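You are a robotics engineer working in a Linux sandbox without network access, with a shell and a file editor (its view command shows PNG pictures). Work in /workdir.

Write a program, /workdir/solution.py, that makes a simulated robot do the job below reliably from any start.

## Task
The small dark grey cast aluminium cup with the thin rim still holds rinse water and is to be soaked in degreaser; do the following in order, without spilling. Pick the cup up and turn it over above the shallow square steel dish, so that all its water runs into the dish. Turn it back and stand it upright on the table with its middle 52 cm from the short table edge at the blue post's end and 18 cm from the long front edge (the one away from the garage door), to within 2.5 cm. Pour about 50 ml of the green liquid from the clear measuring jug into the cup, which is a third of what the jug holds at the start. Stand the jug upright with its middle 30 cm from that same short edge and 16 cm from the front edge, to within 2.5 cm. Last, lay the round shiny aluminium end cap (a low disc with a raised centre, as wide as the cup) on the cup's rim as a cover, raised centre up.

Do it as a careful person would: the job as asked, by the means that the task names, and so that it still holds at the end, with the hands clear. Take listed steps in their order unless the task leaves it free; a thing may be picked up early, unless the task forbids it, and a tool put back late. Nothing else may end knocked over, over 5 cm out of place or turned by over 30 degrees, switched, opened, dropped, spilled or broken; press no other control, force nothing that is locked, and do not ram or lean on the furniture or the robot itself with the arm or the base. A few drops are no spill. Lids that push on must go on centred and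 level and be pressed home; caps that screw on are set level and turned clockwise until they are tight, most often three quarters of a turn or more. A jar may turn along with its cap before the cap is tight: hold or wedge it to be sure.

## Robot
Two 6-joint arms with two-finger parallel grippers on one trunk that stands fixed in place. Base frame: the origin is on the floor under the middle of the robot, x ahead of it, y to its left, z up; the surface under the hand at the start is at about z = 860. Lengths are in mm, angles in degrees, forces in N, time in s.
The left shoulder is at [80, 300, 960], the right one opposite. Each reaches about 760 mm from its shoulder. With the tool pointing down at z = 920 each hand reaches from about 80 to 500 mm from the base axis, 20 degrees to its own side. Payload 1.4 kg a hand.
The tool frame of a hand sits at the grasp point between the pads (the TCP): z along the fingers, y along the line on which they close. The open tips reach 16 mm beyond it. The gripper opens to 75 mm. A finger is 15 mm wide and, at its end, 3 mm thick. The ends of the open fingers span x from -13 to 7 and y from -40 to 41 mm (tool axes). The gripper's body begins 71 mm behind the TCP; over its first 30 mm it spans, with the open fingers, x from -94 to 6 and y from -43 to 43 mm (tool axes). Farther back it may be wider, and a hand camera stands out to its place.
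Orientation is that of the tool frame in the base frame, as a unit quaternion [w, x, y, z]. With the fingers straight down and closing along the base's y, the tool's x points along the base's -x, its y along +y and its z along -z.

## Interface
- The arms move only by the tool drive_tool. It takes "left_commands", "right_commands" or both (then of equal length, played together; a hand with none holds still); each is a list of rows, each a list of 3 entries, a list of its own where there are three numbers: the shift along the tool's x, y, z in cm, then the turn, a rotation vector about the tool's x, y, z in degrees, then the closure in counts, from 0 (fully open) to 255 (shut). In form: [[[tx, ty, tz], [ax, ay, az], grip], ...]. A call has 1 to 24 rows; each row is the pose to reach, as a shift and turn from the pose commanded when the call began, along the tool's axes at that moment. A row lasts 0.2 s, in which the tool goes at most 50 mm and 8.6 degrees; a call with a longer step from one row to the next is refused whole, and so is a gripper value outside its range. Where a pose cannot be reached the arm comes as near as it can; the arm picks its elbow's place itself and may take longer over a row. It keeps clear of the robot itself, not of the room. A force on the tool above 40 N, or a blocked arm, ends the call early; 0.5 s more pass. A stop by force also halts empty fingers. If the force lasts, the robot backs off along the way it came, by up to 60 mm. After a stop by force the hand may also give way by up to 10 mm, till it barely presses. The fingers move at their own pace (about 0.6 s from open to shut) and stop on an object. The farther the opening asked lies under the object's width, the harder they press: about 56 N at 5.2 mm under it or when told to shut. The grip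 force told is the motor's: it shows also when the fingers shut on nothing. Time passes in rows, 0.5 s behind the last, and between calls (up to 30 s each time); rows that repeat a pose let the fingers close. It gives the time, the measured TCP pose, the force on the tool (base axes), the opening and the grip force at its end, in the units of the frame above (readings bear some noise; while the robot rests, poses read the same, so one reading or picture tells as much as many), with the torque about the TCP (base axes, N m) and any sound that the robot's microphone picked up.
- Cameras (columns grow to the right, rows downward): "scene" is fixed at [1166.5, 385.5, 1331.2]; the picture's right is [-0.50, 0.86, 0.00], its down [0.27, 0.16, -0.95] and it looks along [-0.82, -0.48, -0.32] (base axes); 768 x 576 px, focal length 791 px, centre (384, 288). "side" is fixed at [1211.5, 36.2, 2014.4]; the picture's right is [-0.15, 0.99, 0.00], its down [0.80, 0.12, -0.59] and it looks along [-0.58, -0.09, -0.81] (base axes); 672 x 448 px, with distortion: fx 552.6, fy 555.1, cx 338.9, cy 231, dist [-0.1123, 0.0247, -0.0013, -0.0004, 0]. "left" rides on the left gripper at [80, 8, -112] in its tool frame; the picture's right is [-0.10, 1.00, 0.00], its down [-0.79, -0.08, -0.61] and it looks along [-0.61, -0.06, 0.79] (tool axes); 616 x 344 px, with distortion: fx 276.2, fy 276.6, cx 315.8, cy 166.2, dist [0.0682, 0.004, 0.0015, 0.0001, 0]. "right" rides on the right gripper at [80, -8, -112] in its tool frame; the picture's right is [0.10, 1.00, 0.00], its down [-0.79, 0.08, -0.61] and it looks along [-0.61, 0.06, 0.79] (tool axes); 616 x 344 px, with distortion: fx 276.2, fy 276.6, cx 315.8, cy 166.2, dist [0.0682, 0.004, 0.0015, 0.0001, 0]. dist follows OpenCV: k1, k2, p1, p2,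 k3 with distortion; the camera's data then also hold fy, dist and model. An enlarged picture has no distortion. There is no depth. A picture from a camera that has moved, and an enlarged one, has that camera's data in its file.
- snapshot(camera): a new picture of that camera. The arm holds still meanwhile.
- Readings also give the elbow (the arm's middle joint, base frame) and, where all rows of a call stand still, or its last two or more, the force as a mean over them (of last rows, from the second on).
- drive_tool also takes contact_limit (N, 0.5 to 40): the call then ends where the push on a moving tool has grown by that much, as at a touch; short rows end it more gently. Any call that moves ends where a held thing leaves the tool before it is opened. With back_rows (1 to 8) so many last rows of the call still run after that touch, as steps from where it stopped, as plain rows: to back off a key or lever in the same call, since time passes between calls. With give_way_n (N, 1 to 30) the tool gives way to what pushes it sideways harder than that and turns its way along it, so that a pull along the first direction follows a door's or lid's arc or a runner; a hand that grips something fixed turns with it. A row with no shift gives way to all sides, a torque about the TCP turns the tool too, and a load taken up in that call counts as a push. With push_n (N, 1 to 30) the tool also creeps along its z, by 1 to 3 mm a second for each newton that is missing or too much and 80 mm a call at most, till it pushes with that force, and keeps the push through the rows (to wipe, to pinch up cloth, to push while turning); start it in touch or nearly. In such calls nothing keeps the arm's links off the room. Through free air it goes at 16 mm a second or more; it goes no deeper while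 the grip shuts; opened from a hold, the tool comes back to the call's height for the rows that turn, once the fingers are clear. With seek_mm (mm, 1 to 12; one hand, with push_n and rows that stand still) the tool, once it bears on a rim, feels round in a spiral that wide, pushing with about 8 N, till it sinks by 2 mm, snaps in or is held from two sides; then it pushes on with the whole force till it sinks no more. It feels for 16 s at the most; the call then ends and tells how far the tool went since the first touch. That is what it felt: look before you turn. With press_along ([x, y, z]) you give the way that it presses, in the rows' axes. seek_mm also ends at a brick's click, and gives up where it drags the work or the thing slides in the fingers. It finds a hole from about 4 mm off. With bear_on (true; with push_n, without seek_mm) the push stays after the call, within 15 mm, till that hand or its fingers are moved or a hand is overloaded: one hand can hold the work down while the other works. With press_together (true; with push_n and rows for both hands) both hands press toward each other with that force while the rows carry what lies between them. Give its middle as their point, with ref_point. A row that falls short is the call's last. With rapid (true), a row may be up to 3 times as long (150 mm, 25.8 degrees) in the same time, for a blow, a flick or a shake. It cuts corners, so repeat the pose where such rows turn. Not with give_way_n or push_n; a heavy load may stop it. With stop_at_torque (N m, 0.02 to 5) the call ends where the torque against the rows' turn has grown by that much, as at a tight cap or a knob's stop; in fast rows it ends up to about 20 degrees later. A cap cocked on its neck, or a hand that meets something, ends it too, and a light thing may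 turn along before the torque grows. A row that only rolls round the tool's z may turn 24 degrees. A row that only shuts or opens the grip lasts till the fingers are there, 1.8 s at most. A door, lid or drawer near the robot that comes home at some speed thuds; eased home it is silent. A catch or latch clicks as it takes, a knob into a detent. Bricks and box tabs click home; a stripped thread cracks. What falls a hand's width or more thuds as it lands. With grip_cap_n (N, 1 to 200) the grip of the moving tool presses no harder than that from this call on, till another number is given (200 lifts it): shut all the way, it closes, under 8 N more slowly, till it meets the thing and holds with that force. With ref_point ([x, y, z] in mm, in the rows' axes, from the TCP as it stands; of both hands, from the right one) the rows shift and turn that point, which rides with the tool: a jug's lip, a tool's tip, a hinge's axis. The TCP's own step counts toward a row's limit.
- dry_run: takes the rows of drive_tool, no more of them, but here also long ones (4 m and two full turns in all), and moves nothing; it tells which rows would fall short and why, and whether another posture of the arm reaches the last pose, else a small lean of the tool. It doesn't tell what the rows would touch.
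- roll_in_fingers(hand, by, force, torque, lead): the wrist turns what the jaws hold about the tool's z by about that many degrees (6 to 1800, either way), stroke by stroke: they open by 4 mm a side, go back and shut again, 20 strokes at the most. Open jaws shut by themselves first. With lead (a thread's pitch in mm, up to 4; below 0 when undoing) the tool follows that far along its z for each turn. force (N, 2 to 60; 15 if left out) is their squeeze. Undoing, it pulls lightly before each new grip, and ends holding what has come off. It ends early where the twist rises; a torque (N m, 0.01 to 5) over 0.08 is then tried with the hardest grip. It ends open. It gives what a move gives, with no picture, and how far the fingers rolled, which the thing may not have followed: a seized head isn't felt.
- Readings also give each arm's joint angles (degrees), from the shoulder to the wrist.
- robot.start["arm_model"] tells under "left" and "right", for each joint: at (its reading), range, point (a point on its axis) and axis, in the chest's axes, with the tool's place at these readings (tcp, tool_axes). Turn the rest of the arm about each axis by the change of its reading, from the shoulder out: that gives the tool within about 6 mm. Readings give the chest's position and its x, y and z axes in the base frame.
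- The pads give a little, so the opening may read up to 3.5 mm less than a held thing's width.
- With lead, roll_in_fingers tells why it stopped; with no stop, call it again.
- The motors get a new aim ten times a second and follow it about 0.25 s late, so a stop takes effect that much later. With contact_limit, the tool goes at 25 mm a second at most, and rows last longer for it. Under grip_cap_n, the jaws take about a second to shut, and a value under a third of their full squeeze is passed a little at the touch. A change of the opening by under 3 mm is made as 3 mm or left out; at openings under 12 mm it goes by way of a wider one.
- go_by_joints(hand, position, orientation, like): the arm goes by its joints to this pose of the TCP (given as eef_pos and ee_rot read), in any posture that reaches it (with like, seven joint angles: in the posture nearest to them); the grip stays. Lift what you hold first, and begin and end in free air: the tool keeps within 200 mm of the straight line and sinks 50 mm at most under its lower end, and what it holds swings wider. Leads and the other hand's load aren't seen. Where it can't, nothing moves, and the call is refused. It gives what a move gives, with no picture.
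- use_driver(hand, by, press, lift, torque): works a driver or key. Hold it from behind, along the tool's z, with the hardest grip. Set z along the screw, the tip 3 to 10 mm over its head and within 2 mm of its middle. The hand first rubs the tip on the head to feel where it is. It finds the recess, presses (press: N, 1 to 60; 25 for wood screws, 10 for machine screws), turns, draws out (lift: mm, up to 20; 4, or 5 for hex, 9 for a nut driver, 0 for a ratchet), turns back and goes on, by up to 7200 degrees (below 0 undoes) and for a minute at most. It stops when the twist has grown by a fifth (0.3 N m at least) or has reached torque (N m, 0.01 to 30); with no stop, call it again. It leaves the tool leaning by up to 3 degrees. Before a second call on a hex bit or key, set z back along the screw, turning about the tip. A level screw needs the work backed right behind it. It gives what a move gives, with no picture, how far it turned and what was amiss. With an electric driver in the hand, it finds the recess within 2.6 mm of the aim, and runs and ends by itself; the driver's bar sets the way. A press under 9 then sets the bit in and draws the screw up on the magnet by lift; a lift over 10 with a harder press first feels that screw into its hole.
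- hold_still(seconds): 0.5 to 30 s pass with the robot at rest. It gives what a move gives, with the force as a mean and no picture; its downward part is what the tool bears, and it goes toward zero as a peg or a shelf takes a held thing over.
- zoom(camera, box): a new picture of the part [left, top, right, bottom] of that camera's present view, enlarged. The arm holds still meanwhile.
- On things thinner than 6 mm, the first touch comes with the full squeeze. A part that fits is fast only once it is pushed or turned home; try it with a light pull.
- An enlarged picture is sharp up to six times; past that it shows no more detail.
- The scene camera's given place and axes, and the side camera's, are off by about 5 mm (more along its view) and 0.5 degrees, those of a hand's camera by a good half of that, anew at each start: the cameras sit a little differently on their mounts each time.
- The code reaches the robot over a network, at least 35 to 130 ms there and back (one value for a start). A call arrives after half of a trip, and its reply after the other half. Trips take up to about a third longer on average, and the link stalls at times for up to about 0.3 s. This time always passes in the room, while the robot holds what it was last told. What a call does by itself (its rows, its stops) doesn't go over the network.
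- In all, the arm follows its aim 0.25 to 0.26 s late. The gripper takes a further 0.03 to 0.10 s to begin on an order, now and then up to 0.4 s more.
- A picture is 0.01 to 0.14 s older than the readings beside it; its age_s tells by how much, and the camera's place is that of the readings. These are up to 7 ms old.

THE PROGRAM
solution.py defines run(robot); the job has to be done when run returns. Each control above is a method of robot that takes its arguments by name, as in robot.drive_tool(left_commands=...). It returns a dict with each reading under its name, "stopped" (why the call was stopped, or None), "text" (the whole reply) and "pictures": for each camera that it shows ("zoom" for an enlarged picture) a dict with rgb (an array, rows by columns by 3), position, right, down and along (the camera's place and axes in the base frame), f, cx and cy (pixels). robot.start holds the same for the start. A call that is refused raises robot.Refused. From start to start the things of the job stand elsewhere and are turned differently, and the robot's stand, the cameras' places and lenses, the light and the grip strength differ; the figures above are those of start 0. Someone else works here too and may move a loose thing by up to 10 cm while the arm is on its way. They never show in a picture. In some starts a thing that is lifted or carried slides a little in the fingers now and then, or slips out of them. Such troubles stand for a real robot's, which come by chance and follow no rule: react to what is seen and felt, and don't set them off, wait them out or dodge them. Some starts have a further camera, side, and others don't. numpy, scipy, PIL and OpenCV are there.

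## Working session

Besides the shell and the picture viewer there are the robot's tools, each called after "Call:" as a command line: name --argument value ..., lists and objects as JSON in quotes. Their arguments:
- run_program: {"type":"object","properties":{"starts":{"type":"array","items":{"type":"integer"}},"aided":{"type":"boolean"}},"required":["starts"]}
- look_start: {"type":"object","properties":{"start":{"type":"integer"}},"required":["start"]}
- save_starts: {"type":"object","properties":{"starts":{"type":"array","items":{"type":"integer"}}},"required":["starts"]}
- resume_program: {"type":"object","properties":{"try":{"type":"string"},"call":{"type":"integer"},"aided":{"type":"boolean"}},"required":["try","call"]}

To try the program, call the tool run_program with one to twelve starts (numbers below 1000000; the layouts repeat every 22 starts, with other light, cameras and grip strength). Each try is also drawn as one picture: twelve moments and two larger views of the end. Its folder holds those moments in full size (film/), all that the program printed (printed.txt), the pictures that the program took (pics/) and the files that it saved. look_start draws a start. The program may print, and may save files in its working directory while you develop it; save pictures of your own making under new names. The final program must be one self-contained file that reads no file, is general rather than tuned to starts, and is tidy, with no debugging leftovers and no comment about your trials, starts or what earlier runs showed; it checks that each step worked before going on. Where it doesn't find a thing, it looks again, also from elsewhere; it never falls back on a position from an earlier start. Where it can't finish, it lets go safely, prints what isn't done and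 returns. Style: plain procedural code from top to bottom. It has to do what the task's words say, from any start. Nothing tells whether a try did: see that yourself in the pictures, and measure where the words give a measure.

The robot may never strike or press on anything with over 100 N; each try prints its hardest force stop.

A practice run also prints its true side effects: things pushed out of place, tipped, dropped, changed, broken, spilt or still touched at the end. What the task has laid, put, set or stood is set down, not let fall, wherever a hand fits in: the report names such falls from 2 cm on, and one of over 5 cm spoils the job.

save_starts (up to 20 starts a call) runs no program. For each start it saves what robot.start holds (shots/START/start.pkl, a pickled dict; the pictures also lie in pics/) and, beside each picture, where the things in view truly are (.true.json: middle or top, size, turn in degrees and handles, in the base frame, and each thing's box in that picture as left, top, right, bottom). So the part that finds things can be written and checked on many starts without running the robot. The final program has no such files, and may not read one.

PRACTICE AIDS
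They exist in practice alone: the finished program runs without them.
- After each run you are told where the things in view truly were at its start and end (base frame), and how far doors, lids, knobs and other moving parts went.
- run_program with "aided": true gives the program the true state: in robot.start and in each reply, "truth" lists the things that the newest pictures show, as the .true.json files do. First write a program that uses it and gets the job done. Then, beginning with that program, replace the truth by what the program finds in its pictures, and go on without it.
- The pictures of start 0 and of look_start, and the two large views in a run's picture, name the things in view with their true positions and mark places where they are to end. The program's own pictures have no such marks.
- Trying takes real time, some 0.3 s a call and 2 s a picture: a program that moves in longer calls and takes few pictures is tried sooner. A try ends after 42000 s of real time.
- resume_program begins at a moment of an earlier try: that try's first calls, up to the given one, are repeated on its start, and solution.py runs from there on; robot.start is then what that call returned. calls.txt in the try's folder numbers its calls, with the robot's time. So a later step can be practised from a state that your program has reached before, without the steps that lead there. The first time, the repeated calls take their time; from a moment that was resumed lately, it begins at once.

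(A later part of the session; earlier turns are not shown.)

```bash
cd /workdir/dev && cat src/20_arm.py src/30_see.py
```

```text
# ---------------------------------------------------------------- the arms

def set_up(robot):
    link.update(robot=robot, readings=robot.start)
    headings.clear()
    progress.clear()
    doubt = np.r_[ARM_DOUBT, ARM_DOUBT, np.full(10, 1000.0)]
    belief.update(mean=np.zeros(len(doubt)), cov=np.diag(doubt ** 2))
    for hand in HANDS:
        model = robot.start["arm_model"][hand]
        used = [0, 1, 3, 4, 5, 6]
        points = np.array(model["point"])[used] + robot.start["chest position"]
        at = np.array(model["at"])[used]
        axes = Rotation.from_matrix(np.array(model["tool_axes"]).T).as_matrix()
        tcp = np.array(model["tcp"]) + robot.start["chest position"]
        wrist = points[5] + axes[:, 2] * ((points[4] - points[5]) @ axes[:, 2])
        outward = np.cross(model["axis"][1], Z)
        forearm = points[3] - points[2]
        picture = robot.start["pictures"][hand]
        arms[hand] = {
            "base": np.r_[points[0, :2], points[1, 2]],
            "offset": (points[1] - points[0]) @ outward,
            "links": (length(points[2] - points[1]), length(forearm), length(wrist - points[3])),
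            "bend": np.degrees(np.arctan2(forearm @ outward, forearm[2])) - at[1] - at[2],
            "wrist": axes.T @ (wrist - tcp),
            "range": np.array(model["range"])[used] - np.array([0, 0, 0, 0, 90, 0])[:, None],
            "mount": compose(inverse(read_pose(hand)), camera_pose(picture)),
            "commanded": read_pose(hand),
            "slack": np.zeros(6),
            "push": np.zeros(6),
            "grip": 0,
            "load": None,
            "way": None,
        }
        tip = read_pose(hand)
        rows = np.zeros((3, len(doubt)))
        rows[:, SLOTS[hand]] = (corrected(hand, tip, np.eye(12))[0] - tip[0]).T
        learn(rows, np.zeros(3), TIP_DOUBT ** 2 * np.eye(3))


def read_pose(hand):
    w, x, y, z = link["readings"][hand + "_ee_rot"]
    return np.array(link["readings"][hand + "_eef_pos"]), Rotation.from_quat([x, y, z, w]).as_matrix()


def opening(hand):
    return link["readings"][hand + "_opening"]


def skeleton(hand, joints):
    """The tool's pose, the shoulder, the elbow and the end of the forearm at these joint angles."""
    arm = arms[hand]
    yaw, shoulder, elbow, pitch, swivel, roll = np.moveaxis(joints, -1, 0)
    plane = about(Z, yaw)
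    points = [arm["base"] + arm["offset"] * plane[..., 0]]
    leans = (shoulder, shoulder + elbow + arm["bend"], shoulder + elbow + pitch)
    for size, lean in zip(arm["links"], leans):
        points.append(points[-1] + size * (plane @ about(Y, lean))[..., 2])
    axes = plane @ about(Y, leans[2]) @ about(X, -swivel) @ about(Z, roll)
    return (points[3] - axes @ arm["wrist"], axes), *points[:3]


def forward(hand, joints):
    return skeleton(hand, joints)[0]


def backward(hand, pose):
    """Joint angles for a pose of the tool, and by how many degrees they stay inside their range."""
    arm = arms[hand]
    position, axes = pose
    upper, fore, last = arm["links"]
    wrist = position + axes @ arm["wrist"] - arm["base"]
    yaw = azimuth_of(wrist)
    local = about(Z, -yaw) @ axes
    lean = np.arctan2(local[..., 0, 2], local[..., 2, 2]) % (2 * np.pi)
    out = length(wrist[..., :2]) - arm["offset"] - last * np.sin(lean)
    up = wrist[..., 2] - last * np.cos(lean)
    stretch = (out ** 2 + up ** 2 - upper ** 2 - fore ** 2) / (2 * upper * fore)
    fold = np.arccos(np.clip(stretch, -1, 1))
    shoulder = np.arctan2(out, up) - np.arctan2(fore * np.sin(fold), upper + fore * np.cos(fold))
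    across = np.cos(lean)[..., None] * local[..., 0, :] - np.sin(lean)[..., None] * local[..., 2, :]
    elbow = fold - np.radians(arm["bend"])
    joints = wrapped(np.degrees(np.stack([
        np.radians(yaw), shoulder, elbow, lean - shoulder - elbow,
        np.arcsin(np.clip(local[..., 1, 2], -1, 1)), np.arctan2(-across[..., 1], across[..., 0])], -1)))
    spare = np.minimum(joints - arm["range"][:, 0], arm["range"][:, 1] - joints).min(-1)
    return joints, np.minimum(spare, np.where(stretch > 1, 100 * (1 - stretch), np.degrees(fold)) - 10)


def errors_of(hand):
    return belief["mean"][SLOTS[hand]]


def shift_at(hand, joints, shift):
    """The part of an arm's shift that shows at these joint angles: less where it is stretched."""
    _, shoulder, elbow, end = skeleton(hand, joints)
    reach = np.maximum(*(np.abs(((end - start) * shift).sum(-1)) for start in (shoulder, elbow)))
    angle = np.degrees(reach / (length(np.cross(end - shoulder, end - elbow)) + 1))
    return shift / np.maximum(angle / MOST_JOINT_ERROR, 1)[..., None]


def corrected(hand, pose, errors):
    """Where the tool truly is when its pose reads as given."""
    joints = backward(hand, pose)[0] + errors[..., :6]
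    return shifted(forward(hand, joints), shift_at(hand, joints, errors[..., 9:]))


def joints_for(hand, pose):
    """The joint readings at which the tool truly has this pose, and their spare range."""
    errors = errors_of(hand)
    joints, spare = backward(hand, pose)
    for _ in range(3):
        joints = backward(hand, shifted(pose, -shift_at(hand, joints, errors[9:])))[0]
    joints = joints - errors[:6]
    return joints, np.minimum(spare, backward(hand, forward(hand, joints))[1])


def true_pose(hand):
    return corrected(hand, read_pose(hand), errors_of(hand))


def aimed_joints(hand):
    return backward(hand, arms[hand]["commanded"])[0] - arms[hand]["slack"]


def aimed_pose(hand):
    return corrected(hand, forward(hand, aimed_joints(hand)), errors_of(hand))


def bearing(hand, point):
    return azimuth_of(point - arms[hand]["base"])


def send(hand, poses, **options):
    """Play commanded poses, one a row. Tells why the call ended early, or gives None."""
    arm = arms[hand]
    shifts, swings = compose(inverse(arm["commanded"]), poses)
    rows = [[(shift / 10).tolist(), swing.tolist(), arm["grip"]]
            for shift, swing in zip(shifts, turn_vector(swings))]
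    link["readings"] = reply = link["robot"].drive_tool(**{hand + "_commands": rows}, **options)
    reason = reply["stopped"] or next((key for key in reply if "out of reach" in key), None)
    arm["commanded"] = read_pose(hand) if reason else (poses[0][-1], poses[1][-1])
    if reason:
        arm.update(slack=np.zeros(6), push=np.zeros(6))
    return reason


def play(hand, joints):
    reason = send(hand, forward(hand, joints))
    if reason:
        raise Trouble(f"the {hand} arm stopped: {reason}")


def drive(hand, joints, pace=1.0):
    """Go through a list of joint readings, easing in and out of each call."""
    arm = arms[hand]
    commands = [backward(hand, arm["commanded"])[0]]
    for wanted, step in zip(joints, np.diff(np.vstack([aimed_joints(hand), joints]), axis=0)):
        push = np.clip(arm["push"] + 2 * step, -MOST_PUSH, MOST_PUSH)
        arm.update(slack=arm["slack"] + push - arm["push"], push=push)
        commands.append(wanted + arm["slack"])
    joints = np.array(commands)
    positions, axes = forward(hand, joints)
    swings = length(turn_vector(axes[1:] @ np.swapaxes(axes[:-1], 1, 2)))
    steps = np.maximum(length(np.diff(positions, axis=0)) / 28, swings / 5) / pace + 1e-6
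    marks = np.r_[0, np.cumsum(steps)]
    calls = int(np.ceil(marks[-1] / 23))
    rows = int(np.ceil(marks[-1] / calls)) + 1
    for call in range(calls):
        wanted = (call + eased(rows)) * marks[-1] / calls
        play(hand, np.array([np.interp(wanted, marks, angles) for angles in joints.T]).T)


def take_up_slack(hand, share):
    """Add part of what the joints lag behind their aim to all further commands."""
    arm = arms[hand]
    more = share * (aimed_joints(hand) - backward(hand, read_pose(hand))[0])
    arm.update(slack=np.clip(arm["slack"] + more, -MOST_SLACK, MOST_SLACK),
               push=np.clip(arm["push"] + more, -MOST_PUSH, MOST_PUSH))


def settle(hand):
    """Make up for the sag and friction of the joints. A stretched arm holds its height less well."""
    wanted = aimed_joints(hand)
    goal = forward(hand, wanted)
    tolerance = [1.2, 1.2, np.interp(backward(hand, goal)[1], [6, 30], [4, 1.8])]
    for _ in range(4):
        position, axes = read_pose(hand)
        if length((position - goal[0]) / tolerance) < 1 and length(turn_vector(axes @ goal[1].T)) < 0.8:
            return
        take_up_slack(hand, 0.8)
        drive(hand, wanted[None], 0.3)


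def relax(hand):
    """Go to the same aim without making up for a load."""
    wanted = aimed_joints(hand)
    arms[hand].update(slack=np.zeros(6), push=np.zeros(6))
    drive(hand, wanted[None], 0.1)


def follow(hand, poses, pace=1.0):
    joints, spare = joints_for(hand, poses)
    if spare.min() < min(0, spare[0] - 1):
        raise Trouble(f"the {hand} arm cannot reach that far")
    drive(hand, joints, pace)


def pitched(hand, pose, most):
    """Poses pitched up round the TCP by as little as gives the joints room, but at most so far."""
    leans = np.arange(0, most, 0.5)
    position = pose[0][..., None, :]
    turned = about(level(bearing(hand, position) - 90), leans) @ pose[1][..., None, :, :]
    best = (np.minimum(joints_for(hand, (position, turned))[1], 6) - 0.1 * leans).argmax(-1)
    return pose[0], np.take_along_axis(turned, best[..., None, None, None], -3)[..., 0, :, :]


def go_straight(hand, pose, pace=1.0):
    follow(hand, pitched(hand, between(aimed_pose(hand), pose), MOST_LEAN), pace)


def set_grip(hand, width, **options):
    """Move the fingers to an opening, with the arm at rest."""
    arms[hand]["grip"] = int(np.clip(round(255 * (1 - width / 75)), 0, 255))
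    position, axes = arms[hand]["commanded"]
    send(hand, (np.array([position] * 3), np.array([axes] * 3)), **options)


# ---------------------------------------------------------------- keeping clear

def foot_of(name):
    return np.r_[belief["mean"][SLOTS[name]], TABLE + progress.get(name + " raised", 0)]


def pose_of(name):
    return foot_of(name), about(Z, headings[name])


def hull_points(name, pose):
    """Points all round a thing that has this pose."""
    points = np.vstack([[x, y, z] + radius * level(np.arange(0.0, 360, 30 if radius > 30 else 90))
                        for x, y, radius, bottom, top in SOLIDS[name] for z in np.linspace(bottom, top, 3)])
    return pose[0][..., None, :] + points @ np.swapaxes(pose[1], -1, -2)


def gap_to_things(centres, radii, skip=()):
    """The least distance from a set of balls to the things on the table."""
    gap = np.full(centres.shape[:-2], 1000.0)
    for name in headings:
        if name in skip or any(arm["load"] and arm["load"][0] == name for arm in arms.values()):
            continue
        for x, y, radius, _, height in SOLIDS[name]:
            middle = foot_of(name) + about(Z, headings[name]) @ [x, y, 0]
            aside = length((centres - middle)[..., :2]) - radius
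            above = centres[..., 2] - middle[2] - height
            outside = np.hypot(np.maximum(aside, 0), np.maximum(above, 0))
            gap = np.minimum(gap, (outside + np.minimum(np.maximum(aside, above), 0) - radii).min(-1))
    return gap


def arm_balls(hand, pose, width):
    """Centres and radii of balls that cover the hand and the forearm."""
    pad = FINGER_BALLS + [0, width / 2, 0, 0]
    balls = np.vstack([pad, pad * [1, -1, 1, 1], BODY_BALLS])
    centres = pose[0][..., None, :] + balls[:, :3] @ np.swapaxes(pose[1], -1, -2)
    _, _, elbow, end = skeleton(hand, backward(hand, pose)[0])
    forearm = np.stack([end + share * (elbow - end) for share in np.linspace(0, 1, 5)], -2)
    return np.concatenate([centres, forearm], -2), np.r_[balls[:, 3], np.full(5, 43.0)]


def room_taken(hand, poses):
    """One list of the balls that an arm and its load fill at some poses."""
    centres, radii = arm_balls(hand, poses, opening(hand))
    if arms[hand]["load"]:
        name, seat = arms[hand]["load"]
        points = hull_points(name, compose(poses, seat))
        centres, radii = np.concatenate([centres, points], -2), np.r_[radii, np.full(points.shape[-2], 8.0)]
    return centres.reshape(-1, 3), np.resize(radii, centres.size // 3)


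def gap_to_balls(centres, radii, others):
    gaps = [KDTree(others[0][others[1] == radius]).query(centres)[0] - radius for radius in set(others[1])]
    return (np.min(gaps, axis=0) - radii).min(-1)


def hand_gap(hand, pose, width, skip=()):
    """The least distance from the hand and forearm to the table, the things and the other arm."""
    centres, radii = arm_balls(hand, pose, width)
    return np.min([gap_to_things(centres, radii, skip), (centres[..., 2] - radii).min(-1) - TABLE,
                   gap_to_balls(centres, radii, room_taken(OTHER[hand], true_pose(OTHER[hand]))) - 10], axis=0)


def thing_gap(name, pose, skip=()):
    """The least distance from a carried thing to the table and the things on it."""
    points = hull_points(name, pose)
    return np.minimum(gap_to_things(points, 0, skip + (name,)), points[..., 2].min(-1) - TABLE)


def gap_at(hand, pose):
    gap = hand_gap(hand, pose, opening(hand))
    if arms[hand]["load"]:
        name, seat = arms[hand]["load"]
        gap = np.minimum(gap, thing_gap(name, compose(pose, seat)) + HAND_ROOM - CARRY_ROOM[name])
    return gap


def joint_line(first, last):
    return np.linspace(first, last, 2 + int(np.abs(last - first).max() / 1.5))


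def ways_between(hand, start, goal):
    """Lists of joint readings that lead to a pose: ever higher ways, then detours near the robot.

    A load stays upright, and goes round a thing rather than over it.
    """
    (first, spare), (last, last_spare) = joints_for(hand, start), joints_for(hand, goal)
    bulges = (0, 50, 120) if arms[hand]["load"] else (0,)
    for lift, bulge in itertools.product((0, 8, 16, 30, 55, 80, 120, 160, 200), bulges):
        top = min(start[0][2], goal[0][2]) + lift
        corners = [shifted(pose, Z * max(0, top - pose[0][2])) for pose in (start, goal)]
        up, across, down = (between(a, b) for a, b in zip([start] + corners, corners + [goal]))
        if bulge:
            to_edge = compose(across, arms[hand]["load"][1])[0][:, 0] - foot_of("corner")[0] - 58
            nearer = np.clip(to_edge, 0, bulge * np.sin(np.linspace(0, np.pi, len(to_edge))))
            across = shifted(across, -nearer[:, None] * X)
        legs = [joints_for(hand, pitched(hand, leg, MOST_LEAN)) for leg in (up, across, down)]
        if not arms[hand]["load"]:
            legs[1] = joint_line(legs[0][0][-1], legs[2][0][0]), legs[2][1][:1]
        if np.concatenate([leg[1] for leg in legs]).min() >= min(0, spare - 1):
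            yield np.vstack([leg[0] for leg in legs])
    if last_spare > 0 and not arms[hand]["load"]:
        views = itertools.product(range(-20, 41, 15), (200, 280, 360), (200, 270, 340), (10, 30, 50))
        stops = [joints_for(hand, polar_pose(hand, *view))[0] for view in views]
        for stop in sorted(stops, key=lambda stop: length(stop - first) + length(stop - last)):
            yield np.vstack([joint_line(first, stop), joint_line(stop, last)])
< truncated lines 336-432 >
... / 2, width / 2 + thick)])
    mask = np.ones(picture["rgb"].shape[:2], np.float32)
    for block in blocks:
        corners = pixels(picture, (np.array(block, float) - position) @ axes)
        cv2.fillConvexPoly(mask, cv2.convexHull(corners.astype(np.int32)), 0)
    return mask


def open_view(shot):
    """A mask that is 1 where nothing of the robot hides the view."""
    mask = past_fingers(shot, shot["hand"], shot["opening"])
    position, axes = eye_pose(shot)
    for centre, radius in zip((shot["other arm"][0] - position) @ axes, shot["other arm"][1]):
        if centre[2] > 0.5 * length(centre):
            place = np.clip(pixels(shot, centre), -9000, 9000).astype(int).tolist()
            cv2.circle(mask, place, int(radius * shot["f"] / centre[2]), 0, -1)
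    for points in shot.get("screens", ()):
        cv2.fillConvexPoly(mask, cv2.convexHull(project(shot, points).astype(np.int32)), 0)
    size = 2 * int(shot["f"] / 90) + 1
    return cv2.erode(mask, np.ones((size, size), np.uint8))


def shoot(hand, box=None):
    """A new picture from a hand camera, or an enlarged part of one."""
    if box is None:
        picture = link["robot"].snapshot(camera=hand)["pictures"][hand]
    else:
        picture = link["robot"].zoom(camera=hand, box=box)["pictures"]["zoom"]
    tool = compose(camera_pose(picture), inverse(arms[hand]["mount"]))
    other = arm_balls(OTHER[hand], true_pose(OTHER[hand]), opening(OTHER[hand]))
    return {**picture, "hand": hand, "tool": tool, "opening": opening(hand), "other arm": other, "fields": {}}


def enlarge(shot, points, margin):
    """An enlarged picture of some points, or the picture itself if they are out of view."""
    places, size = project(shot, points), shot["rgb"].shape[1::-1]
    extra = margin * shot["f"] / length(points.mean(0) - eye_pose(shot)[0])
    low, high = np.clip(places.min(0) - extra, 0, size), np.clip(places.max(0) + extra, 0, size)
    if (high - low).min() < 20:
        return shot
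    return shoot(shot["hand"], [int(value) for value in (*low, *high)])


def edge_field(shot, blur, masked=True):
    """Per pixel: the doubled direction of the edge times its strength, the strength, the mask."""
    if (blur, masked) not in shot["fields"]:
        image = cv2.GaussianBlur(np.log(shot["rgb"].astype(np.float32) + 30), (0, 0), blur)
        gx, gy = cv2.Sobel(image, -1, 1, 0) * blur / 8, cv2.Sobel(image, -1, 0, 1) * blur / 8
        a, b = (gx * gx - gy * gy).mean(2), 2 * (gx * gy).mean(2)
        power = np.hypot(a, b) + 1e-12
        mask = open_view(shot) if masked else np.ones_like(power)
        strength = mask * np.sqrt(power) / (np.sqrt(power) + 0.012) * power / (power + 9e-6)
        field = np.dstack([strength * a / power, strength * b / power, strength, mask])
        shot["fields"][blur, masked] = field.astype(np.float32)
    return shot["fields"][blur, masked]


def support(shot, outline, pose, blur, masked=True):
    """How well an outline lies on edges, at poses in the camera's frame; also how much is in view."""
    turned = np.swapaxes(pose[1], -1, -2)
    points = pose[0][..., None, :] + outline[:, :3] @ turned
    places = pixels(shot, points)
    along = unit(pixels(shot, points + outline[:, 3:] @ turned) - places)
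    a, b, strength, seen = np.moveaxis(sample(edge_field(shot, blur, masked), places), -1, 0)
    u, v = along[..., 0], along[..., 1]
    agreement = np.maximum(-(a * (u * u - v * v) + 2 * b * u * v) / (strength + 1e-6), 0)
    return (strength * (agreement ** 4 - 0.19) / 0.81).mean(-1), seen.mean(-1)


def maximise(score, doubt, tries, rounds=12):
    """Cross-entropy search round zero. The score is told whether the search is still coarse."""
    random = np.random.default_rng(0)
    centre = best = np.zeros(len(doubt))
    spread = np.diag(np.asarray(doubt, float) ** 2)
    for step in range(rounds):
        samples = random.multivariate_normal(centre, spread, tries, method="eigh", check_valid="ignore")
        samples[0] = best
        elite = samples[np.argsort(-score(samples, centre, step < rounds // 3))[:max(12, tries // 14)]]
        best, centre = elite[0], elite[:4].mean(0)
        spread = 0.2 * spread + 0.8 * (elite - centre).T @ (elite - centre) / len(elite)
    return best


def fit(shot, shape, pose, doubt, tries=1000, masked=True, pivot=(0, 0, 0)):
    """Fit an outline near a pose, with so much doubt in its shift (base axes) and turn (own axes).

    Gives the pose, the support of the part in view and the share that is in view.
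    """
    eye = eye_pose(shot)
    fine = 1.2 if shot["f"] > 400 else 0.8

    def moved(change):
        axes = pose[1] @ turn(change[..., 3:])
        return pose[0] + change[..., :3] + (pose[1] - axes) @ pivot, axes

    def judge(change, centre, blur):
        outline = shape(compose(inverse(moved(centre)), eye)[0])
        total, seen = support(shot, outline, compose(inverse(eye), moved(change)), blur, masked)
        return total / (seen + 0.05) * 1.05, seen

    def score(change, centre, coarse):
        value, seen = judge(change, centre, 2.5 * fine if coarse else fine)
        return value * np.sqrt(seen) - 0.004 * ((change / np.maximum(doubt, 1e-6)) ** 2).sum(-1)

    best = maximise(score, doubt, tries)
    value, seen = judge(best[None], best, fine)
    return moved(best), value[0], seen[0]


# ---------------------------------------------------------------- outlines
# An outline is a list of points with their tangents, as seen from an eye in the thing's frame.

def curve(points):
    return np.c_[points, unit(np.gradient(points, axis=0))]


def stroke(start, end, count):
    return curve(np.linspace(start, end, count))


def ring(eye, radius, height, count, first=-180, last=180):
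    """Part of a level circle; its angles count from the side that faces the eye."""
    angles = azimuth_of(eye) + first + (np.arange(count) + 0.5) * (last - first) / count
    return np.c_[radius * level(angles) + height * Z, level(angles + 90)]


def flanks(eye, low, high, count):
    """The two side lines of a cone between two (radius, height) pairs."""
    radius = low[0] + (high[0] - low[0]) * (eye[2] - low[1]) / (high[1] - low[1])
    half = np.degrees(np.arccos(np.clip(radius / length(eye[:2]), -1, 1)))
    sides = level(azimuth_of(eye) + np.array([half, -half]))
    return np.vstack([stroke(low[0] * s + low[1] * Z, high[0] * s + high[1] * Z, count) for s in sides])


def wall_outline(eye):
    lean = np.clip(np.arctan2(eye[2] - 5, length(eye[:2])), 0, None)
    heel = (31, 10) if 7 * np.sin(lean) > 10 * np.cos(lean) else (24, 0.3)
    return np.vstack([flanks(eye, (31, 12), (31, 54), 12), ring(eye, *heel, 10, -55, 55)])


def cup_outline(eye):
    if eye[2] < 60:
        return np.vstack([wall_outline(eye), ring(eye, 31, 54.7, 22, -75, 75)])
    return np.vstack([wall_outline(eye), ring(eye, 31, 54.7, 36), ring(eye, 28, 55, 36)])


def rounded_edge(eye, radius, height, bend, count, first, last):
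    """The outer contour of a level ring that has that outer radius and a round section."""
    outward = level(azimuth_of(eye) + np.linspace(first, last, count))
    out, up = outward @ eye - (radius - bend), eye[2] - height
    slope = (np.arctan2(up, out) - np.arccos(np.minimum(bend / np.hypot(out, up), 1)))[:, None]
    return curve((radius - bend + bend * np.cos(slope)) * outward + (height + bend * np.sin(slope)) * Z)


def cap_outline(eye):
    return np.vstack([rounded_edge(eye, 31, 4, 3.8, 44, -112, 112), rounded_edge(eye, 22.3, 13.4, 1.8, 26, 85, 275),
                      ring(eye, 23, 8.2, 20, -85, 85), flanks(eye, (22.3, 9.5), (22.3, 12), 3)])


def dish_outline(eye):
    side = np.vstack([stroke([59, -46, 12], [59, 46, 12], 14),
                      curve([47, 47, 12] + 12 * level(np.array([20.0, 45, 70])))])
    return np.vstack([np.c_[side[:, :3] @ quarter, side[:, 3:] @ quarter]
                      for quarter in about(Z, [0, 90, 180, 270])])


def handle_outline(eye):
    bend = np.radians(np.linspace(15, 90, 6))
    spine = curve(np.vstack([np.linspace([-93.7, 0, 36], [-96.8, 0, 113], 16),
                             np.c_[-76.8 - 20 * np.cos(bend), 0 * bend, 113 + 20 * np.sin(bend)],
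                             [[-66, 0, 133]]]))
    normal = np.cross(spine[:, 3:], spine[:, :3] - eye)
    flat = np.cross(spine[:, 3:], Y)
    u, v = 5.6 * (normal * flat).sum(1)[:, None], 11 * normal[:, 1:2]
    side = np.c_[(5.6 * u * flat + 11 * v * Y) / np.hypot(u, v), 0 * flat]
    return np.vstack([spine + side, spine - side])


def jug_outline(eye):
    angles = np.arange(-180.0, 180, 6)
    rim = curve((59.6 + 10.5 * np.exp(-(angles / 20) ** 2))[:, None] * level(angles) + 145 * Z)
    marks = [curve((50.6 + 0.0685 * z) * level(np.linspace(70, 84 - 8 * (step % 2), 3 - step % 2)) + (z + side) * Z)
             for step, z in enumerate(SCALE_MARKS) for side in (-0.9, 0.9)]
    walls = [flanks(eye, (50.9, 5), (57.75, 105), 20), flanks(eye, (48.5, 5), (55.35, 105), 10),
             ring(eye, 50.6, 0.5, 20, -80, 80), ring(eye, 48.6, 3.6, 12, -75, 75)]
    return JUG_SHRINK * np.vstack(marks + walls + [rim, handle_outline(eye)])


def finger_outline(eye):
    lines = [((7, 40.9, 14), (7.1, 45.6, -12), 10), ((-4.4, 37.5, 14), (-31.6, 37.5, -22), 10),
             ((5.5, 37.5, 16), (-3.4, 37.5, 16), 4), ((7, 38.5, 16), (7, 40.5, 16), 3)]
    return np.vstack([stroke(np.multiply(start, [1, side, 1]), np.multiply(end, [1, side, 1]), count)
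                      for start, end, count in lines for side in (-1, 1)])


OUTLINES = {"cup": cup_outline, "cap": cap_outline, "dish": dish_outline, "jug": jug_outline}


# ---------------------------------------------------------------- learning the arms' errors

def learn(rows, surprise, noise):
    """Kalman update: rows @ (change of the unknowns) = surprise, with that noise covariance."""
    cov = belief["cov"]
    gain = cov @ rows.T @ np.linalg.inv(rows @ cov @ rows.T + noise)
    cov = cov - gain @ rows @ cov
    belief.update(mean=belief["mean"] + gain @ surprise, cov=(cov + cov.T) / 2)


def loosen(hand, doubt):
    belief["cov"][SLOTS[hand], SLOTS[hand]] += np.diag(np.asarray(doubt, float) ** 2)


def sensitivity(shot, point):
    """How a point that rides with the camera shifts, and the camera turns, with each unknown."""
    errors = errors_of(shot["hand"])
    eye, nudged = eye_pose(shot), eye_pose(shot, errors + 0.1 * np.eye(12))
    rows = np.zeros((6, len(belief["mean"])))
    rows[:3, SLOTS[shot["hand"]]] = (nudged[0] + nudged[1] @ (eye[1].T @ (point - eye[0])) - point).T
    rows[3:, SLOTS[shot["hand"]]] = turn_vector(nudged[1] @ eye[1].T).T
    return rows[:3] / 0.1, rows[3:] / 0.1


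def straight_lines(shot):
    """Per straight edge in view: the normal of its plane of sight, its middle ray, its length."""
    grey = cv2.cvtColor(shot["rgb"], cv2.COLOR_RGB2GRAY)
    found = cv2.createLineSegmentDetector(cv2.LSD_REFINE_STD, 0.8).detect(grey)[0]
    ends = np.zeros((0, 2, 2)) if found is None else found.reshape(-1, 2, 2).astype(float) + 0.5
    sizes = length(ends[:, 1] - ends[:, 0])
    if (sizes > 15).sum() < 4:
        return np.zeros((0, 3)), np.zeros((0, 3)), np.zeros(0)
    kept = (sizes > 15) & (sample(open_view(shot), ends.mean(1)) > 0.5)
    first, second = rays(shot, ends[:, 0])[kept], rays(shot, ends[:, 1])[kept]
    return unit(np.cross(first, second)), unit(first + second), sizes[kept]


def line_doubt(sizes):
    return np.hypot(np.radians(0.25), 0.5 / sizes * np.sqrt(20 / sizes))


def square_up_roughly(shots):
    """Find the turn of the camera that makes most lines in like views run along the room's axes."""
    steps = np.arange(-14.0, 15)
    swings = np.stack(np.meshgrid(steps, steps, steps), -1).reshape(-1, 3)
    votes = -((swings / 5) ** 2).sum(1)
    for shot in shots:
        normals, _, sizes = straight_lines(shot)
        tool = corrected(shot["hand"], shot["tool"], errors_of(shot["hand"]))[1]
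        miss = np.abs(tool @ turn(swings) @ tool.T @ eye_pose(shot)[1] @ normals.T).min(1)
        votes += np.exp(-0.5 * (miss / np.hypot(line_doubt(sizes), 0.012)) ** 2) @ np.sqrt(sizes)
    learn(sensitivity(shots[-1], shots[-1]["tool"][0])[1], tool @ swings[votes.argmax()], 0.4 * np.eye(3))


def square_up(shot):
    """Refine the arm's errors from the lines that run along the room's axes."""
    loosen(shot["hand"], ARM_DRIFT)
    normals, middles, sizes = straight_lines(shot)
    axes = eye_pose(shot)[1]
    rows = sensitivity(shot, shot["tool"][0])[1]
    prior = np.linalg.inv(rows @ belief["cov"] @ rows.T + 0.1 * np.eye(3))
    swing = np.zeros(3)
    for width in (5, 4, 3, 2, 2, 1.5, 1.5, 1.5):
        turned = (turn(swing) @ axes).T
        nearest = np.eye(3)[np.abs(normals @ turned).argmin(1)]
        miss = (normals @ turned * nearest).sum(1)
        doubt = line_doubt(sizes) * np.sqrt(1 - np.minimum((middles @ turned * nearest).sum(1) ** 2, 0.8))
        weight = 1 / doubt ** 2 / (1 + (miss / (width * doubt)) ** 2) ** 2
        slope = np.radians(np.cross(normals @ turned, nearest))
        evidence = (slope.T * weight) @ slope
        pull = (slope.T * weight) @ (slope @ swing - miss)
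        swing = np.linalg.solve(evidence + prior, pull)
    noise = np.linalg.inv(evidence + 1e-3 * np.eye(3))
    learn(rows, noise @ pull, 2 * noise + 0.02 * np.eye(3))


def look(hand):
    shot = shoot(hand)
    square_up(shot)
    return shot


def learn_mount(shots):
    """Find where the camera sits on its mount from where the open fingers show."""
    hand = shots[0]["hand"]
    steady = np.median([shot["rgb"] for shot in shots], axis=0).astype(np.uint8)
    shot = dict(shots[0], rgb=steady, fields={})
    tool = corrected(hand, shot["tool"], errors_of(hand))
    expected = shifted(tool, tool[1] @ FINGER_BIAS)
    pose, quality, _ = fit(shot, finger_outline, expected, [4, 4, 4, 0, 0, 0], 1500, masked=False)
    if quality > 0.5:
        rows = np.zeros((3, len(belief["mean"])))
        rows[:, SLOTS[hand]] = np.eye(12)[6:9]
        learn(rows, tool[1].T @ (expected[0] - pose[0]), np.eye(3))


def forget(name, foot):
    """Start a thing's place anew: it is about there, but not tied to anything else."""
    slot = SLOTS[name]
    belief["cov"][slot, :] = belief["cov"][:, slot] = 0
    belief["cov"][slot, slot] = 100.0 ** 2 * np.eye(2)
    belief["mean"][slot] = foot[:2]


def learn_place(name, shot, pose):
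    """Take in a sighting of a thing that stands on the table."""
    sight = pose[0] - eye_pose(shot)[0]
    noise = (0.3 + 0.004 * length(sight)) ** 2 * np.eye(3) + 0.012 ** 2 * np.outer(sight, sight)
    rows = sensitivity(shot, pose[0])[0]
    rows[:2, SLOTS[name]] = -np.eye(2)
    surprise = foot_of(name) - pose[0]
    if name not in headings or surprise @ np.linalg.solve(rows @ belief["cov"] @ rows.T + noise, surprise) > 12:
        forget(name, pose[0])
    learn(rows, foot_of(name) - pose[0], noise)
    headings[name] = azimuth_of(pose[1][:, 0])
```

```bash
cd /workdir/dev && tail -n 45 src/20_arm.py; echo ------; head -n 75 src/30_see.py
```

```text
        views = itertools.product(range(-20, 41, 15), (200, 280, 360), (200, 270, 340), (10, 30, 50))
        stops = [joints_for(hand, polar_pose(hand, *view))[0] for view in views]
        for stop in sorted(stops, key=lambda stop: length(stop - first) + length(stop - last)):
            yield np.vstack([joint_line(first, stop), joint_line(stop, last)])


def travel(hand, goal, pace=1.0):
    """Go to a pose on the first way that keeps clear of everything known."""
    start, goal, best = aimed_pose(hand), pitched(hand, goal, MOST_LEAN), (-14, None)
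    for joints in ways_between(hand, start, goal):
        poses = corrected(hand, forward(hand, joints), errors_of(hand))
        gap = gap_at(hand, poses)
        needed = np.minimum(gap[0] + 0.3 * length(poses[0] - start[0]),
                            gap[-1] + 0.3 * length(poses[0] - goal[0]))
        surplus = (gap - np.minimum(needed, HAND_ROOM)).min()
        if surplus > best[0]:
            best = surplus, joints
        if surplus > -2:
            break
    if best[1] is None:
        raise Trouble(f"the {hand} arm has no clear way")
    drive(hand, best[1], pace)


def park(hand):
    travel(hand, polar_pose(hand, *PARKED))


def park_both():
    for hand in HANDS:
        park(hand)


def rise(hand):
    """Lift the hand straight up, to well above the things."""
    start = aimed_pose(hand)
    if start[0][2] < TABLE + 180:
        follow(hand, pitched(hand, between(start, shifted(start, (TABLE + 190 - start[0][2]) * Z)), 60))


def polar_pose(hand, inward, reach, height, pitch):
    """A pose straight out from the shoulder, swung inwards."""
    azimuth = -inward if hand == "left" else inward
    position = arms[hand]["base"] * [1, 1, 0] + reach * level(float(azimuth)) + (TABLE + height) * Z
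    return pitched(hand, (position, tool_axes(azimuth, pitch)), 40)
------
# ---------------------------------------------------------------- pictures

def camera_pose(picture):
    axes = np.array([picture["right"], picture["down"], picture["along"]]).T
    return np.array(picture["position"], float), Rotation.from_matrix(axes).as_matrix()


def eye_pose(shot, errors=None):
    """The camera's true pose when the picture was taken."""
    errors = errors_of(shot["hand"]) if errors is None else errors
    mount = shifted(arms[shot["hand"]]["mount"], errors[..., 6:9])
    return compose(corrected(shot["hand"], shot["tool"], errors), mount)


def pixels(shot, points):
    """Where points given in the camera's frame show in the picture."""
    depth = np.maximum(points[..., 2], 1)
    x, y = points[..., 0] / depth, points[..., 1] / depth
    if "dist" in shot:
        k1, k2, p1, p2, k3 = shot["dist"]
        r2 = np.minimum(x * x + y * y, 4)
        gain = 1 + r2 * (k1 + r2 * (k2 + r2 * k3))
        x, y = (x * gain + 2 * p1 * x * y + p2 * (r2 + 2 * x * x),
                y * gain + 2 * p2 * x * y + p1 * (r2 + 2 * y * y))
    return np.stack([shot["cx"] + shot["f"] * x, shot["cy"] + shot.get("fy", shot["f"]) * y], -1)


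def project(shot, points):
    position, axes = eye_pose(shot)
    return pixels(shot, (points - position) @ axes)


def rays(shot, places):
    """Unit vectors, in the camera's frame, through places in the picture."""
    flat = (places - [shot["cx"], shot["cy"]]) / [shot["f"], shot.get("fy", shot["f"])]
    if "dist" in shot:
        flat = cv2.undistortPoints(flat[:, None], np.eye(3), np.asarray(shot["dist"], float))[:, 0]
    return unit(np.c_[flat, np.ones(len(flat))])


def sample(image, places):
    """An image's values at many places; zero outside it."""
    flat = np.clip(places - 0.5, -9, 9000).astype(np.float32).reshape(-1, places.shape[-2], 2)
    values = cv2.remap(image, flat[..., 0], flat[..., 1], cv2.INTER_LINEAR)
    return values.reshape(places.shape[:-1] + image.shape[2:])


def past_fingers(picture, hand, width):
    """A mask that is 1 where a hand, opened so wide, does not hide its camera's view."""
    position, axes = shifted(arms[hand]["mount"], errors_of(hand)[6:9])
    profile = [(16, -6, 4), (-15, -27, 9), (-36, -48, 16), (-58, -94, 27), (-72, -94, 27)]
    blocks = [[(x, y, z) for x in (-94, 12) for y in (-50, 50) for z in (-58, -100)]]
    for side in (-1, 1):
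        for pair in zip(profile, profile[1:]):
            blocks.append([(x, side * y, z) for z, back, thick in pair
                           for x in (back, 8) for y in (width / 2, width / 2 + thick)])
    mask = np.ones(picture["rgb"].shape[:2], np.float32)
    for block in blocks:
        corners = pixels(picture, (np.array(block, float) - position) @ axes)
        cv2.fillConvexPoly(mask, cv2.convexHull(corners.astype(np.int32)), 0)
    return mask


def open_view(shot):
    """A mask that is 1 where nothing of the robot hides the view."""
    mask = past_fingers(shot, shot["hand"], shot["opening"])
    position, axes = eye_pose(shot)
    for centre, radius in zip((shot["other arm"][0] - position) @ axes, shot["other arm"][1]):
        if centre[2] > 0.5 * length(centre):
            place = np.clip(pixels(shot, centre), -9000, 9000).astype(int).tolist()
            cv2.circle(mask, place, int(radius * shot["f"] / centre[2]), 0, -1)
    for points in shot.get("screens", ()):
        cv2.fillConvexPoly(mask, cv2.convexHull(project(shot, points).astype(np.int32)), 0)
    size = 2 * int(shot["f"] / 90) + 1
    return cv2.erode(mask, np.ones((size, size), np.uint8))
```

```bash
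cd /workdir/dev && cat src/40_find.py src/50_hold.py
```

```text
# ---------------------------------------------------------------- finding things

def greenness(shot):
    if "green" not in shot["fields"]:
        image = np.log(cv2.GaussianBlur(shot["rgb"].astype(np.float32), (0, 0), 1) + 12)
        tint = image[..., 1:2] - image[..., ::2]
        red, blue = np.moveaxis(tint - np.median(tint, axis=(0, 1)), -1, 0)
        shot["fields"]["green"] = np.clip(np.minimum(0.7 * red + 0.3 * blue, blue + 0.15), 0, 0.3)
    return shot["fields"]["green"]


def find_corner(shots):
    """Find the table's front edge together with the short edge at which it ends on the left."""
    def edge_support(start, end, shifts):
        outline = stroke(start, end, int(length(end - start) / 4))
        total, seen = np.sum([support(shot, outline, compose(inverse(eye_pose(shot)), (shifts, np.eye(3))), 0.8)
                              for shot in shots], axis=0)
        return total / (seen + 0.3)

    fronts = np.arange(200.0, 700)[:, None] * X + TABLE * Z
    marks, best = edge_support(-400 * Y, 400 * Y, fronts), (1.0, None)
    for _ in range(4):
        front = fronts[marks.argmax()]
        corners = front + np.arange(200.0, 900)[:, None] * Y
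        ends = (marks.max() + edge_support(5 * X, 250 * X, corners)
                + edge_support(-80 * Y, 0 * Y, corners) - edge_support(0 * Y, 80 * Y, corners))
        if ends.max() > best[0]:
            best = ends.max(), corners[ends.argmax()]
        marks[length(fronts - front) < 15] = -1
    if best[1] is not None:
        forget("corner", best[1])
    return best[1] is not None


def learn_edge(shot, across, along):
    """Take in where one of the two table edges shows in a picture."""
    eye = eye_pose(shot)
    points = foot_of("corner") + np.arange(0.0, 1000, 4)[:, None] * along
    points = points[(sample(open_view(shot), project(shot, points)) > 0.5) & (length(points - eye[0]) < 550)]
    if len(points) < 25:
        return
    shifts = np.arange(-25, 25, 0.5)[:, None] * across
    marks = support(shot, np.c_[points, 0 * points + along], compose(inverse(eye), (shifts, np.eye(3))), 0.8)[0]
    if marks.max() < 0.35:
        return
    normal = unit(np.cross(points.mean(0) - eye[0], along))
    row = normal @ sensitivity(shot, points.mean(0))[0]
    row[SLOTS["corner"]] = -normal[:2]
    learn(row[None], [-normal @ shifts[marks.argmax()]], 4.0 ** 2 * np.eye(1))


def likeness(shot, name, feet, heading):
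    """How much a picture looks as if the thing stood at each of many places; how much is in view."""
    eye = eye_pose(shot)
    if name == "jug":
        circles = np.vstack([radius * level(np.arange(0.0, 360, 20)) for radius in (20, 42, 75)])
        places = project(shot, feet[:, None] + circles + 12 * Z)
        seen = sample(open_view(shot), places).reshape(-1, 3, 18)
        green = (seen * sample(greenness(shot), places).reshape(-1, 3, 18)).sum(2) / (seen.sum(2) + 1e-6)
        share = seen.mean(2).min(1)
        return share * np.minimum(4 * (green[:, :2].mean(1) - green[:, 2]), 1), share
    facing = np.full(len(feet), heading) if name == "dish" else azimuth_of(eye[0] - feet)
    outline = OUTLINES[name](np.array([1.2, 0, 1]) * (eye[0][2] - TABLE))
    return support(shot, outline, compose(inverse(eye), (feet, about(Z, facing))), 1.2)


def candidates(shots, name):
    """The likeliest poses of a thing on the front part of the table, best first."""
    step, slip = (7.0, 3) if name in ("dish", "jug") else (3.5, 5)
    grid = np.meshgrid(np.arange(20, 340, step), np.arange(-1050, -20, step), [0])
    feet, found, poses = foot_of("corner") + np.stack(grid, -1).reshape(-1, 3), [], []
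    in_view = [(sample(open_view(shot), project(shot, feet)[:, None])[:, 0] > 0.5)
               & (length(feet - eye_pose(shot)[0]) < 750) for shot in shots]
    for heading in np.arange(0.0, 90, 7.5) if name == "dish" else [90.0]:
        sums = np.zeros((2, len(feet)))
        for shot, near in zip(shots, in_view):
            marks = np.zeros((2, len(feet)))
            if near.any():
                marks[:, near] = likeness(shot, name, feet[near], heading)
            marks = marks.reshape(2, *grid[0].shape[:2])
            sums += (0.8 * maximum_filter(marks, (1, slip, slip)) + 0.2 * marks).reshape(2, -1)
        found.append(np.c_[sums[0] / (sums[1] + 0.5), feet, np.full(len(feet), heading)])
    found = np.vstack(found)
    for other in set(headings) - {name}:
        found = found[length(found[:, 1:4] - foot_of(other)) > 50]
    for _ in range(4):
        best = found[found[:, 0].argmax()]
        poses.append((best[1:4], about(Z, best[4])))
        found = found[length(found[:, 1:4] - best[1:4]) > 40]
    return poses


def watch(hand, point, facing=None, elevation=45, distance=340, floor=180, keep_off=None, also=None):
    """Bring a hand to where its camera sees a point, as nearly as possible from the wished side.

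    The hand stays out of the balls in keep_off, and has as many as it can of further points in view.
    """
    facing = bearing(hand, point) if facing is None else facing
    choices = (range(-40, 41, 10), (-18, -11, -5, 0, 5), (0, 50, 100, 170, 250), range(-80, 81, 20),
               range(-28, 29, 14), (11, 19))
    changes = np.stack(np.meshgrid(*choices), -1).reshape(-1, 6)
    azimuth, elevation, distance, spin, aside, down = (changes + [facing, elevation, distance, 0.0, 0, 0]).T
    line = tool_axes(azimuth, 90 - elevation)
    axes = line @ about(Z, spin) @ about(X, aside) @ about(Y, down)
    tools = point - distance[:, None] * line[..., 2] - axes @ arms[hand]["mount"][0], axes
    room = np.min([joints_for(hand, tools)[1], hand_gap(hand, tools, opening(hand)) - 20,
                   tools[0][:, 2] - TABLE - floor, foot_of("corner")[0] + 240 - tools[0][:, 0]], axis=0)
    if keep_off:
        room = np.minimum(room, gap_to_balls(*arm_balls(hand, tools, opening(hand)), keep_off) - 36)
    cost = np.abs(changes) @ [0.2, 0, 0.04, 0.03, 0.15, -0.5] + 0.06 * changes[:, 1] ** 2
    if also is not None:
        picture, eyes = link["robot"].start["pictures"][hand], compose(tools, arms[hand]["mount"])
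        places = pixels(picture, (also - eyes[0][:, None]) @ eyes[1])
        cost -= 50 * sample(past_fingers(picture, hand, opening(hand)), places).mean(1)
    best = (8 * np.minimum(room, 6) - cost).argmax()
    if room[best] < 0:
        raise Trouble(f"the {hand} camera has no clear view")
    travel(hand, (tools[0][best], axes[best]))


def jug_heading(shot, foot):
    """The heading at which the jug's handle and spout lie best on edges."""
    eye = eye_pose(shot)
    poses = [(foot, axes) for axes in about(Z, np.arange(0.0, 360, 2))]
    marks = [support(shot, jug_outline(compose(inverse(pose), eye)[0]), compose(inverse(eye), pose), 1.5)[0]
             for pose in poses]
    return poses[int(np.argmax(marks))][1]


def sight(hand, name, expected=None, doubt=5.0):
    """Look closely at a thing that should be standing at about that pose, and learn its place."""
    pose = expected or pose_of(name)
    close = enlarge(look(hand), hull_points(name, pose), 8 + 2 * doubt)
    close["screens"] = [hull_points(arm["load"][0], held_pose(side)) for side, arm in arms.items()
                        if arm["load"] and arm["load"][0] != "jug"]
    if name == "jug" and expected:
        foot = fit(close, jug_outline, pose, [doubt, doubt, 2, 0, 0, 0], 1000)[0][0]
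        pose, doubt = (foot, jug_heading(close, foot)), 3
    spin = 4 if name in ("dish", "jug") else 0
    outline = wall_outline if name == "cup" and progress.get("cap raised") else OUTLINES[name]
    pose, quality, seen = fit(close, outline, pose, [doubt, doubt, 3, 0, 0, spin], 1000)
    if quality < GOOD_FIT[name] or seen < LEAST_SEEN:
        return False
    learn_place(name, close, pose)
    return True


def tour(hand, views):
    shots = []
    for view in views:
        travel(hand, polar_pose(hand, *view))
        shots.append(shoot(hand))
    return shots


def search(hand, name, shots=()):
    """Look closely at the likeliest places for a thing, and from other views if it is not there."""
    progress.pop(name + " raised", None)
    for views in (VIEWS[hand], MORE_VIEWS):
        shots = shots or tour(hand, views)
        for pose in candidates(shots, name):
            watch(hand, pose[0])
            if sight(hand, name, pose, 8):
                return
        shots = ()
    raise Trouble(f"the {name} cannot be found")


def confirm(hand, name):
    """Check from above that a thing stands at its known place, and search for it if not."""
    if name in headings:
        watch(hand, foot_of(name))
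        if sight(hand, name) or sight(hand, name, pose_of(name), 15):
            return
    search(hand, name)


def survey():
    """Learn the arms' errors, the table's edges and the places of all things."""
    shots = {}
    for hand in HANDS:
        rise(hand)
    for hand in HANDS:
        shots[hand] = tour(hand, VIEWS[hand])
        square_up_roughly(shots[hand])
        learn_mount(shots[hand])
        for shot in shots[hand]:
            square_up(shot)
    shots = shots["left"] + shots["right"]
    if not find_corner(shots):
        shots += tour("left", MORE_VIEWS)
        if not find_corner(shots):
            raise Trouble("the table's corner cannot be found")
    for shot in shots:
        learn_edge(shot, X, -Y)
        learn_edge(shot, Y, X)
    for name, hand in WATCHER.items():
        search(hand, name, shots)
        if hand == "left":
            park(hand)


# ---------------------------------------------------------------- picking up and setting down

def held_pose(hand):
    return compose(true_pose(hand), arms[hand]["load"][1])


def holding(hand, pose):
    """The tool's pose that brings the held thing to a pose."""
    return compose(pose, inverse(arms[hand]["load"][1]))


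def resting(hand, foot, upright):
    """The tool's pose that brings the held thing down on a spot, leaning if the arm's reach needs it."""
    name, seat = arms[hand]["load"]
    axes = pitched(hand, holding(hand, (foot, upright)), MOST_LEAN)[1] @ seat[1]
    return holding(hand, (foot + SOLIDS[name][0][2] * length(axes[:2, 2]) * Z, axes))


def in_fingers(hand):
    least, most = HELD[arms[hand]["load"][0]]
    return least < opening(hand) < most


def check_seat(hand):
    """Measure how the held thing sits in the fingers, and tell whether it is still held well.

    The jug is seen by the other hand's camera.
    """
    arm = arms[hand]
    name = arm["load"][0]
    if not in_fingers(hand):
        raise Trouble(f"the {name} is not between the fingers")
    shot, outline, doubt = look(OTHER[hand] if name == "jug" else hand), OUTLINES[name], np.array(SEAT_DOUBT[name])
    firm, pivot = compose(true_pose(hand), arm["firm seat"]), inverse(arm["firm seat"])[0]
    slide = LIKELY_SLIDE[name] * np.eye(6)[2]
    slid = fit(shot, outline, shifted(held_pose(hand), -slide[:3]), 3 * doubt + slide, 2000, pivot=pivot)[0]
    close = enlarge(shot, np.vstack([hull_points(name, firm), hull_points(name, slid)]), 12)
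    firm, slid = (fit(close, outline, pose, doubt, 2000, pivot=pivot) for pose in (firm, slid))
    has_slid = slid[1] > firm[1] + 0.07
    pose, quality, seen = slid if has_slid else firm
    if quality < GOOD_FIT[name] or seen < LEAST_SEEN:
        return False
    arm["load"] = name, compose(inverse(true_pose(hand)), pose)
    if has_slid:
        arm["firm seat"] = arm["load"][1]
    return abs(inverse(arm["load"][1])[0][2] - arm["grip height"]) < MOST_SLIDE[name]


def grasp_on(name, pitch):
    """The tool's pose in the thing's own frame when it grips it."""
    axes = tool_axes(-94 if name == "jug" else 0, pitch)
    if name == "cap":
        return np.array([1, 0, CAP_FLANGE]) - apply(axes, [7, 0, 16]), axes
    return np.broadcast_to([-95.0, -4, 72] if name == "jug" else [3.0, 0, 36], axes.shape[:-1]), axes


def ease(hand, name, pose, skip, backs):
    """How much room the hand has on its straight way to a pose, in the joints and on the table.

    The cap needs a steady hand, and so more room in the joints.
    """
    rooms = []
    for back in backs:
        near = pitched(hand, shifted(pose, 8 * Z - back * pose[1][..., 2]), MOST_LEAN)
        spare = joints_for(hand, near)[1] * (0.5 if name == "cap" else 1.5)
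        lean = np.abs(tilt_of(near[1]) - tilt_of(pose[1]))
        rooms.append(np.minimum(spare, hand_gap(hand, near, WIDE[name], skip)) - 0.4 * lean)
    return np.min(rooms, axis=0)


def plan_grasp(hand, name, destination):
    """The best pitch and heading for gripping a thing that has to go to that destination."""
    pitches = np.array(PITCHES[name], float)[:, None]
    sides = np.arange(-45.0, 46, 5)
    grasp = grasp_on(name, pitches + 0 * sides)
    facing = bearing(hand, foot_of(name)) + sides if name != "jug" else headings[name] + 0 * sides
    room = ease(hand, name, compose((foot_of(name), about(Z, facing)), grasp), (name,), (0, 40, 80, 120))
    facing_there = bearing(hand, destination) + sides + (90 if name == "jug" else 0)
    there = compose((destination, about(Z, facing_there)), grasp)
    room = np.minimum(room, ease(hand, name, there, (name, "cup"), (0, 40)).max(1)[:, None])
    merit = np.minimum(room, 14) - 0.05 * np.abs(sides) - 0.1 * np.abs(pitches - pitches[0])
    row, column = np.unravel_index(merit.argmax(), merit.shape)
    if room[row, column] < -3:
        raise Trouble(f"there is no room to grip the {name}")
    return pitches[row, 0], facing[column]


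def watch_jug(foot):
    watch("right", foot + 80 * Z, 95, 35, 400, keep_off=room_taken("left", true_pose("left")))


def pick_up(hand, name, destination):
    pitch, facing = plan_grasp(hand, name, destination)
    grasp = grasp_on(name, pitch)
    set_grip(hand, WIDE[name])
    for back in (120, 55, 0):
        upright = about(Z, headings[name] if name == "jug" else facing)
        tool = compose((foot_of(name), upright), grasp)
        pose = shifted(tool, 10 * Z * (name == "cap") - back * tool[1][:, 2])
        if back == 120:
            travel(hand, pose)
        else:
            go_straight(hand, pose, 0.5)
        settle(hand)
        if (back or name != "jug") and not sight(hand, name):
            raise Trouble(f"the {name} is not where it was")
    if name == "cap":
        set_grip(hand, 54)
        go_straight(hand, compose((foot_of(name) - 6 * Z, upright), grasp), 0.1)
    set_grip(hand, 0)
    seat = compose(inverse(true_pose(hand)), (foot_of(name), upright))
    arms[hand].update({"load": (name, seat), "firm seat": seat, "grip height": grasp[0][2]})
    if not in_fingers(hand):
        raise Trouble(f"the fingers have missed the {name}")
    if name == "jug":
        watch_jug(foot_of(name))
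    elif check_seat(hand):
        arms[hand]["firm seat"] = arms[hand]["load"][1]
    go_straight(hand, shifted(true_pose(hand), (CARRY_ROOM[name] + 2) * Z), 0.2)
    loosen(hand, LOAD_DOUBT[name] * np.array([0, 0.3, 0.3, 1, 1, 1, 0, 0, 0, 0, 0, 0]))
    settle(hand)
    if not check_seat(hand):
        lower(hand, foot_of(name), upright)
        raise Trouble(f"the {name} has not come up well with the fingers")


def plan_landing(hand, foot, skip=()):
    """The axes with which the held thing is best set down there."""
    name = arms[hand]["load"][0]
    sides = np.arange(-45.0, 46, 5)
    facing = sides + (headings[name] if name == "jug" else bearing(hand, foot))
    room = ease(hand, name, holding(hand, (foot, about(Z, facing))), skip, (0, 40, 80))
    return about(Z, facing[(np.minimum(room, 14) - 0.05 * np.abs(sides)).argmax()])


def free_spot(name, wished, most):
    """The place nearest to a wished one, and at most so far off, where a thing has room to stand."""
    offsets = np.vstack([reach * level(np.arange(0.0, 360, 30)) for reach in np.linspace(0, most, 7)])
    room = gap_to_things((wished + offsets)[:, None], SOLIDS[name][0][2], (name,))
    room = np.minimum(room, wished[0] + offsets[:, 0] - foot_of("corner")[0] - 70)
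    best = (np.minimum(room, 30) - 10 * length(offsets) / most).argmax()
    if room[best] < 3:
        raise Trouble(f"there is no room to stand the {name}")
    return wished + offsets[best]


def let_go(hand):
    name, pose = arms[hand]["load"][0], held_pose(hand)
    arms[hand].update(load=None, way=None)
    if name == "cap":
        progress["cap raised"] = HEIGHT["cup"] * (length((pose[0] - foot_of("cup"))[:2]) < 30)
    set_grip(hand, min(opening(hand) + 5, 75))
    if name == "cap":
        go_straight(hand, shifted(aimed_pose(hand), 22 * Z), 0.2)
    set_grip(hand, WIDE[name])
    forget(name, pose[0])
    headings[name] = azimuth_of(pose[1][:, 0])
    back_off(hand)


def back_off(hand):
    tool = aimed_pose(hand)
    go_straight(hand, shifted(tool, 4 * Z - 60 * tool[1][:, 2]), 0.4)


def lower(hand, foot, upright):
    go_straight(hand, resting(hand, foot - 4 * Z, upright), 0.08)
    relax(hand)
    let_go(hand)


def set_down(hand, foot):
    name = arms[hand]["load"][0]
    upright = plan_landing(hand, foot)
    travel(hand, resting(hand, foot + (CARRY_ROOM[name] + 4) * Z, upright), CARRY_PACE)
    if name == "jug":
        watch_jug(foot)
    check_seat(hand)
    go_straight(hand, resting(hand, foot + 10 * Z, upright), 0.2)
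    settle(hand)
    check_seat(hand)
    lower(hand, foot, upright)
```

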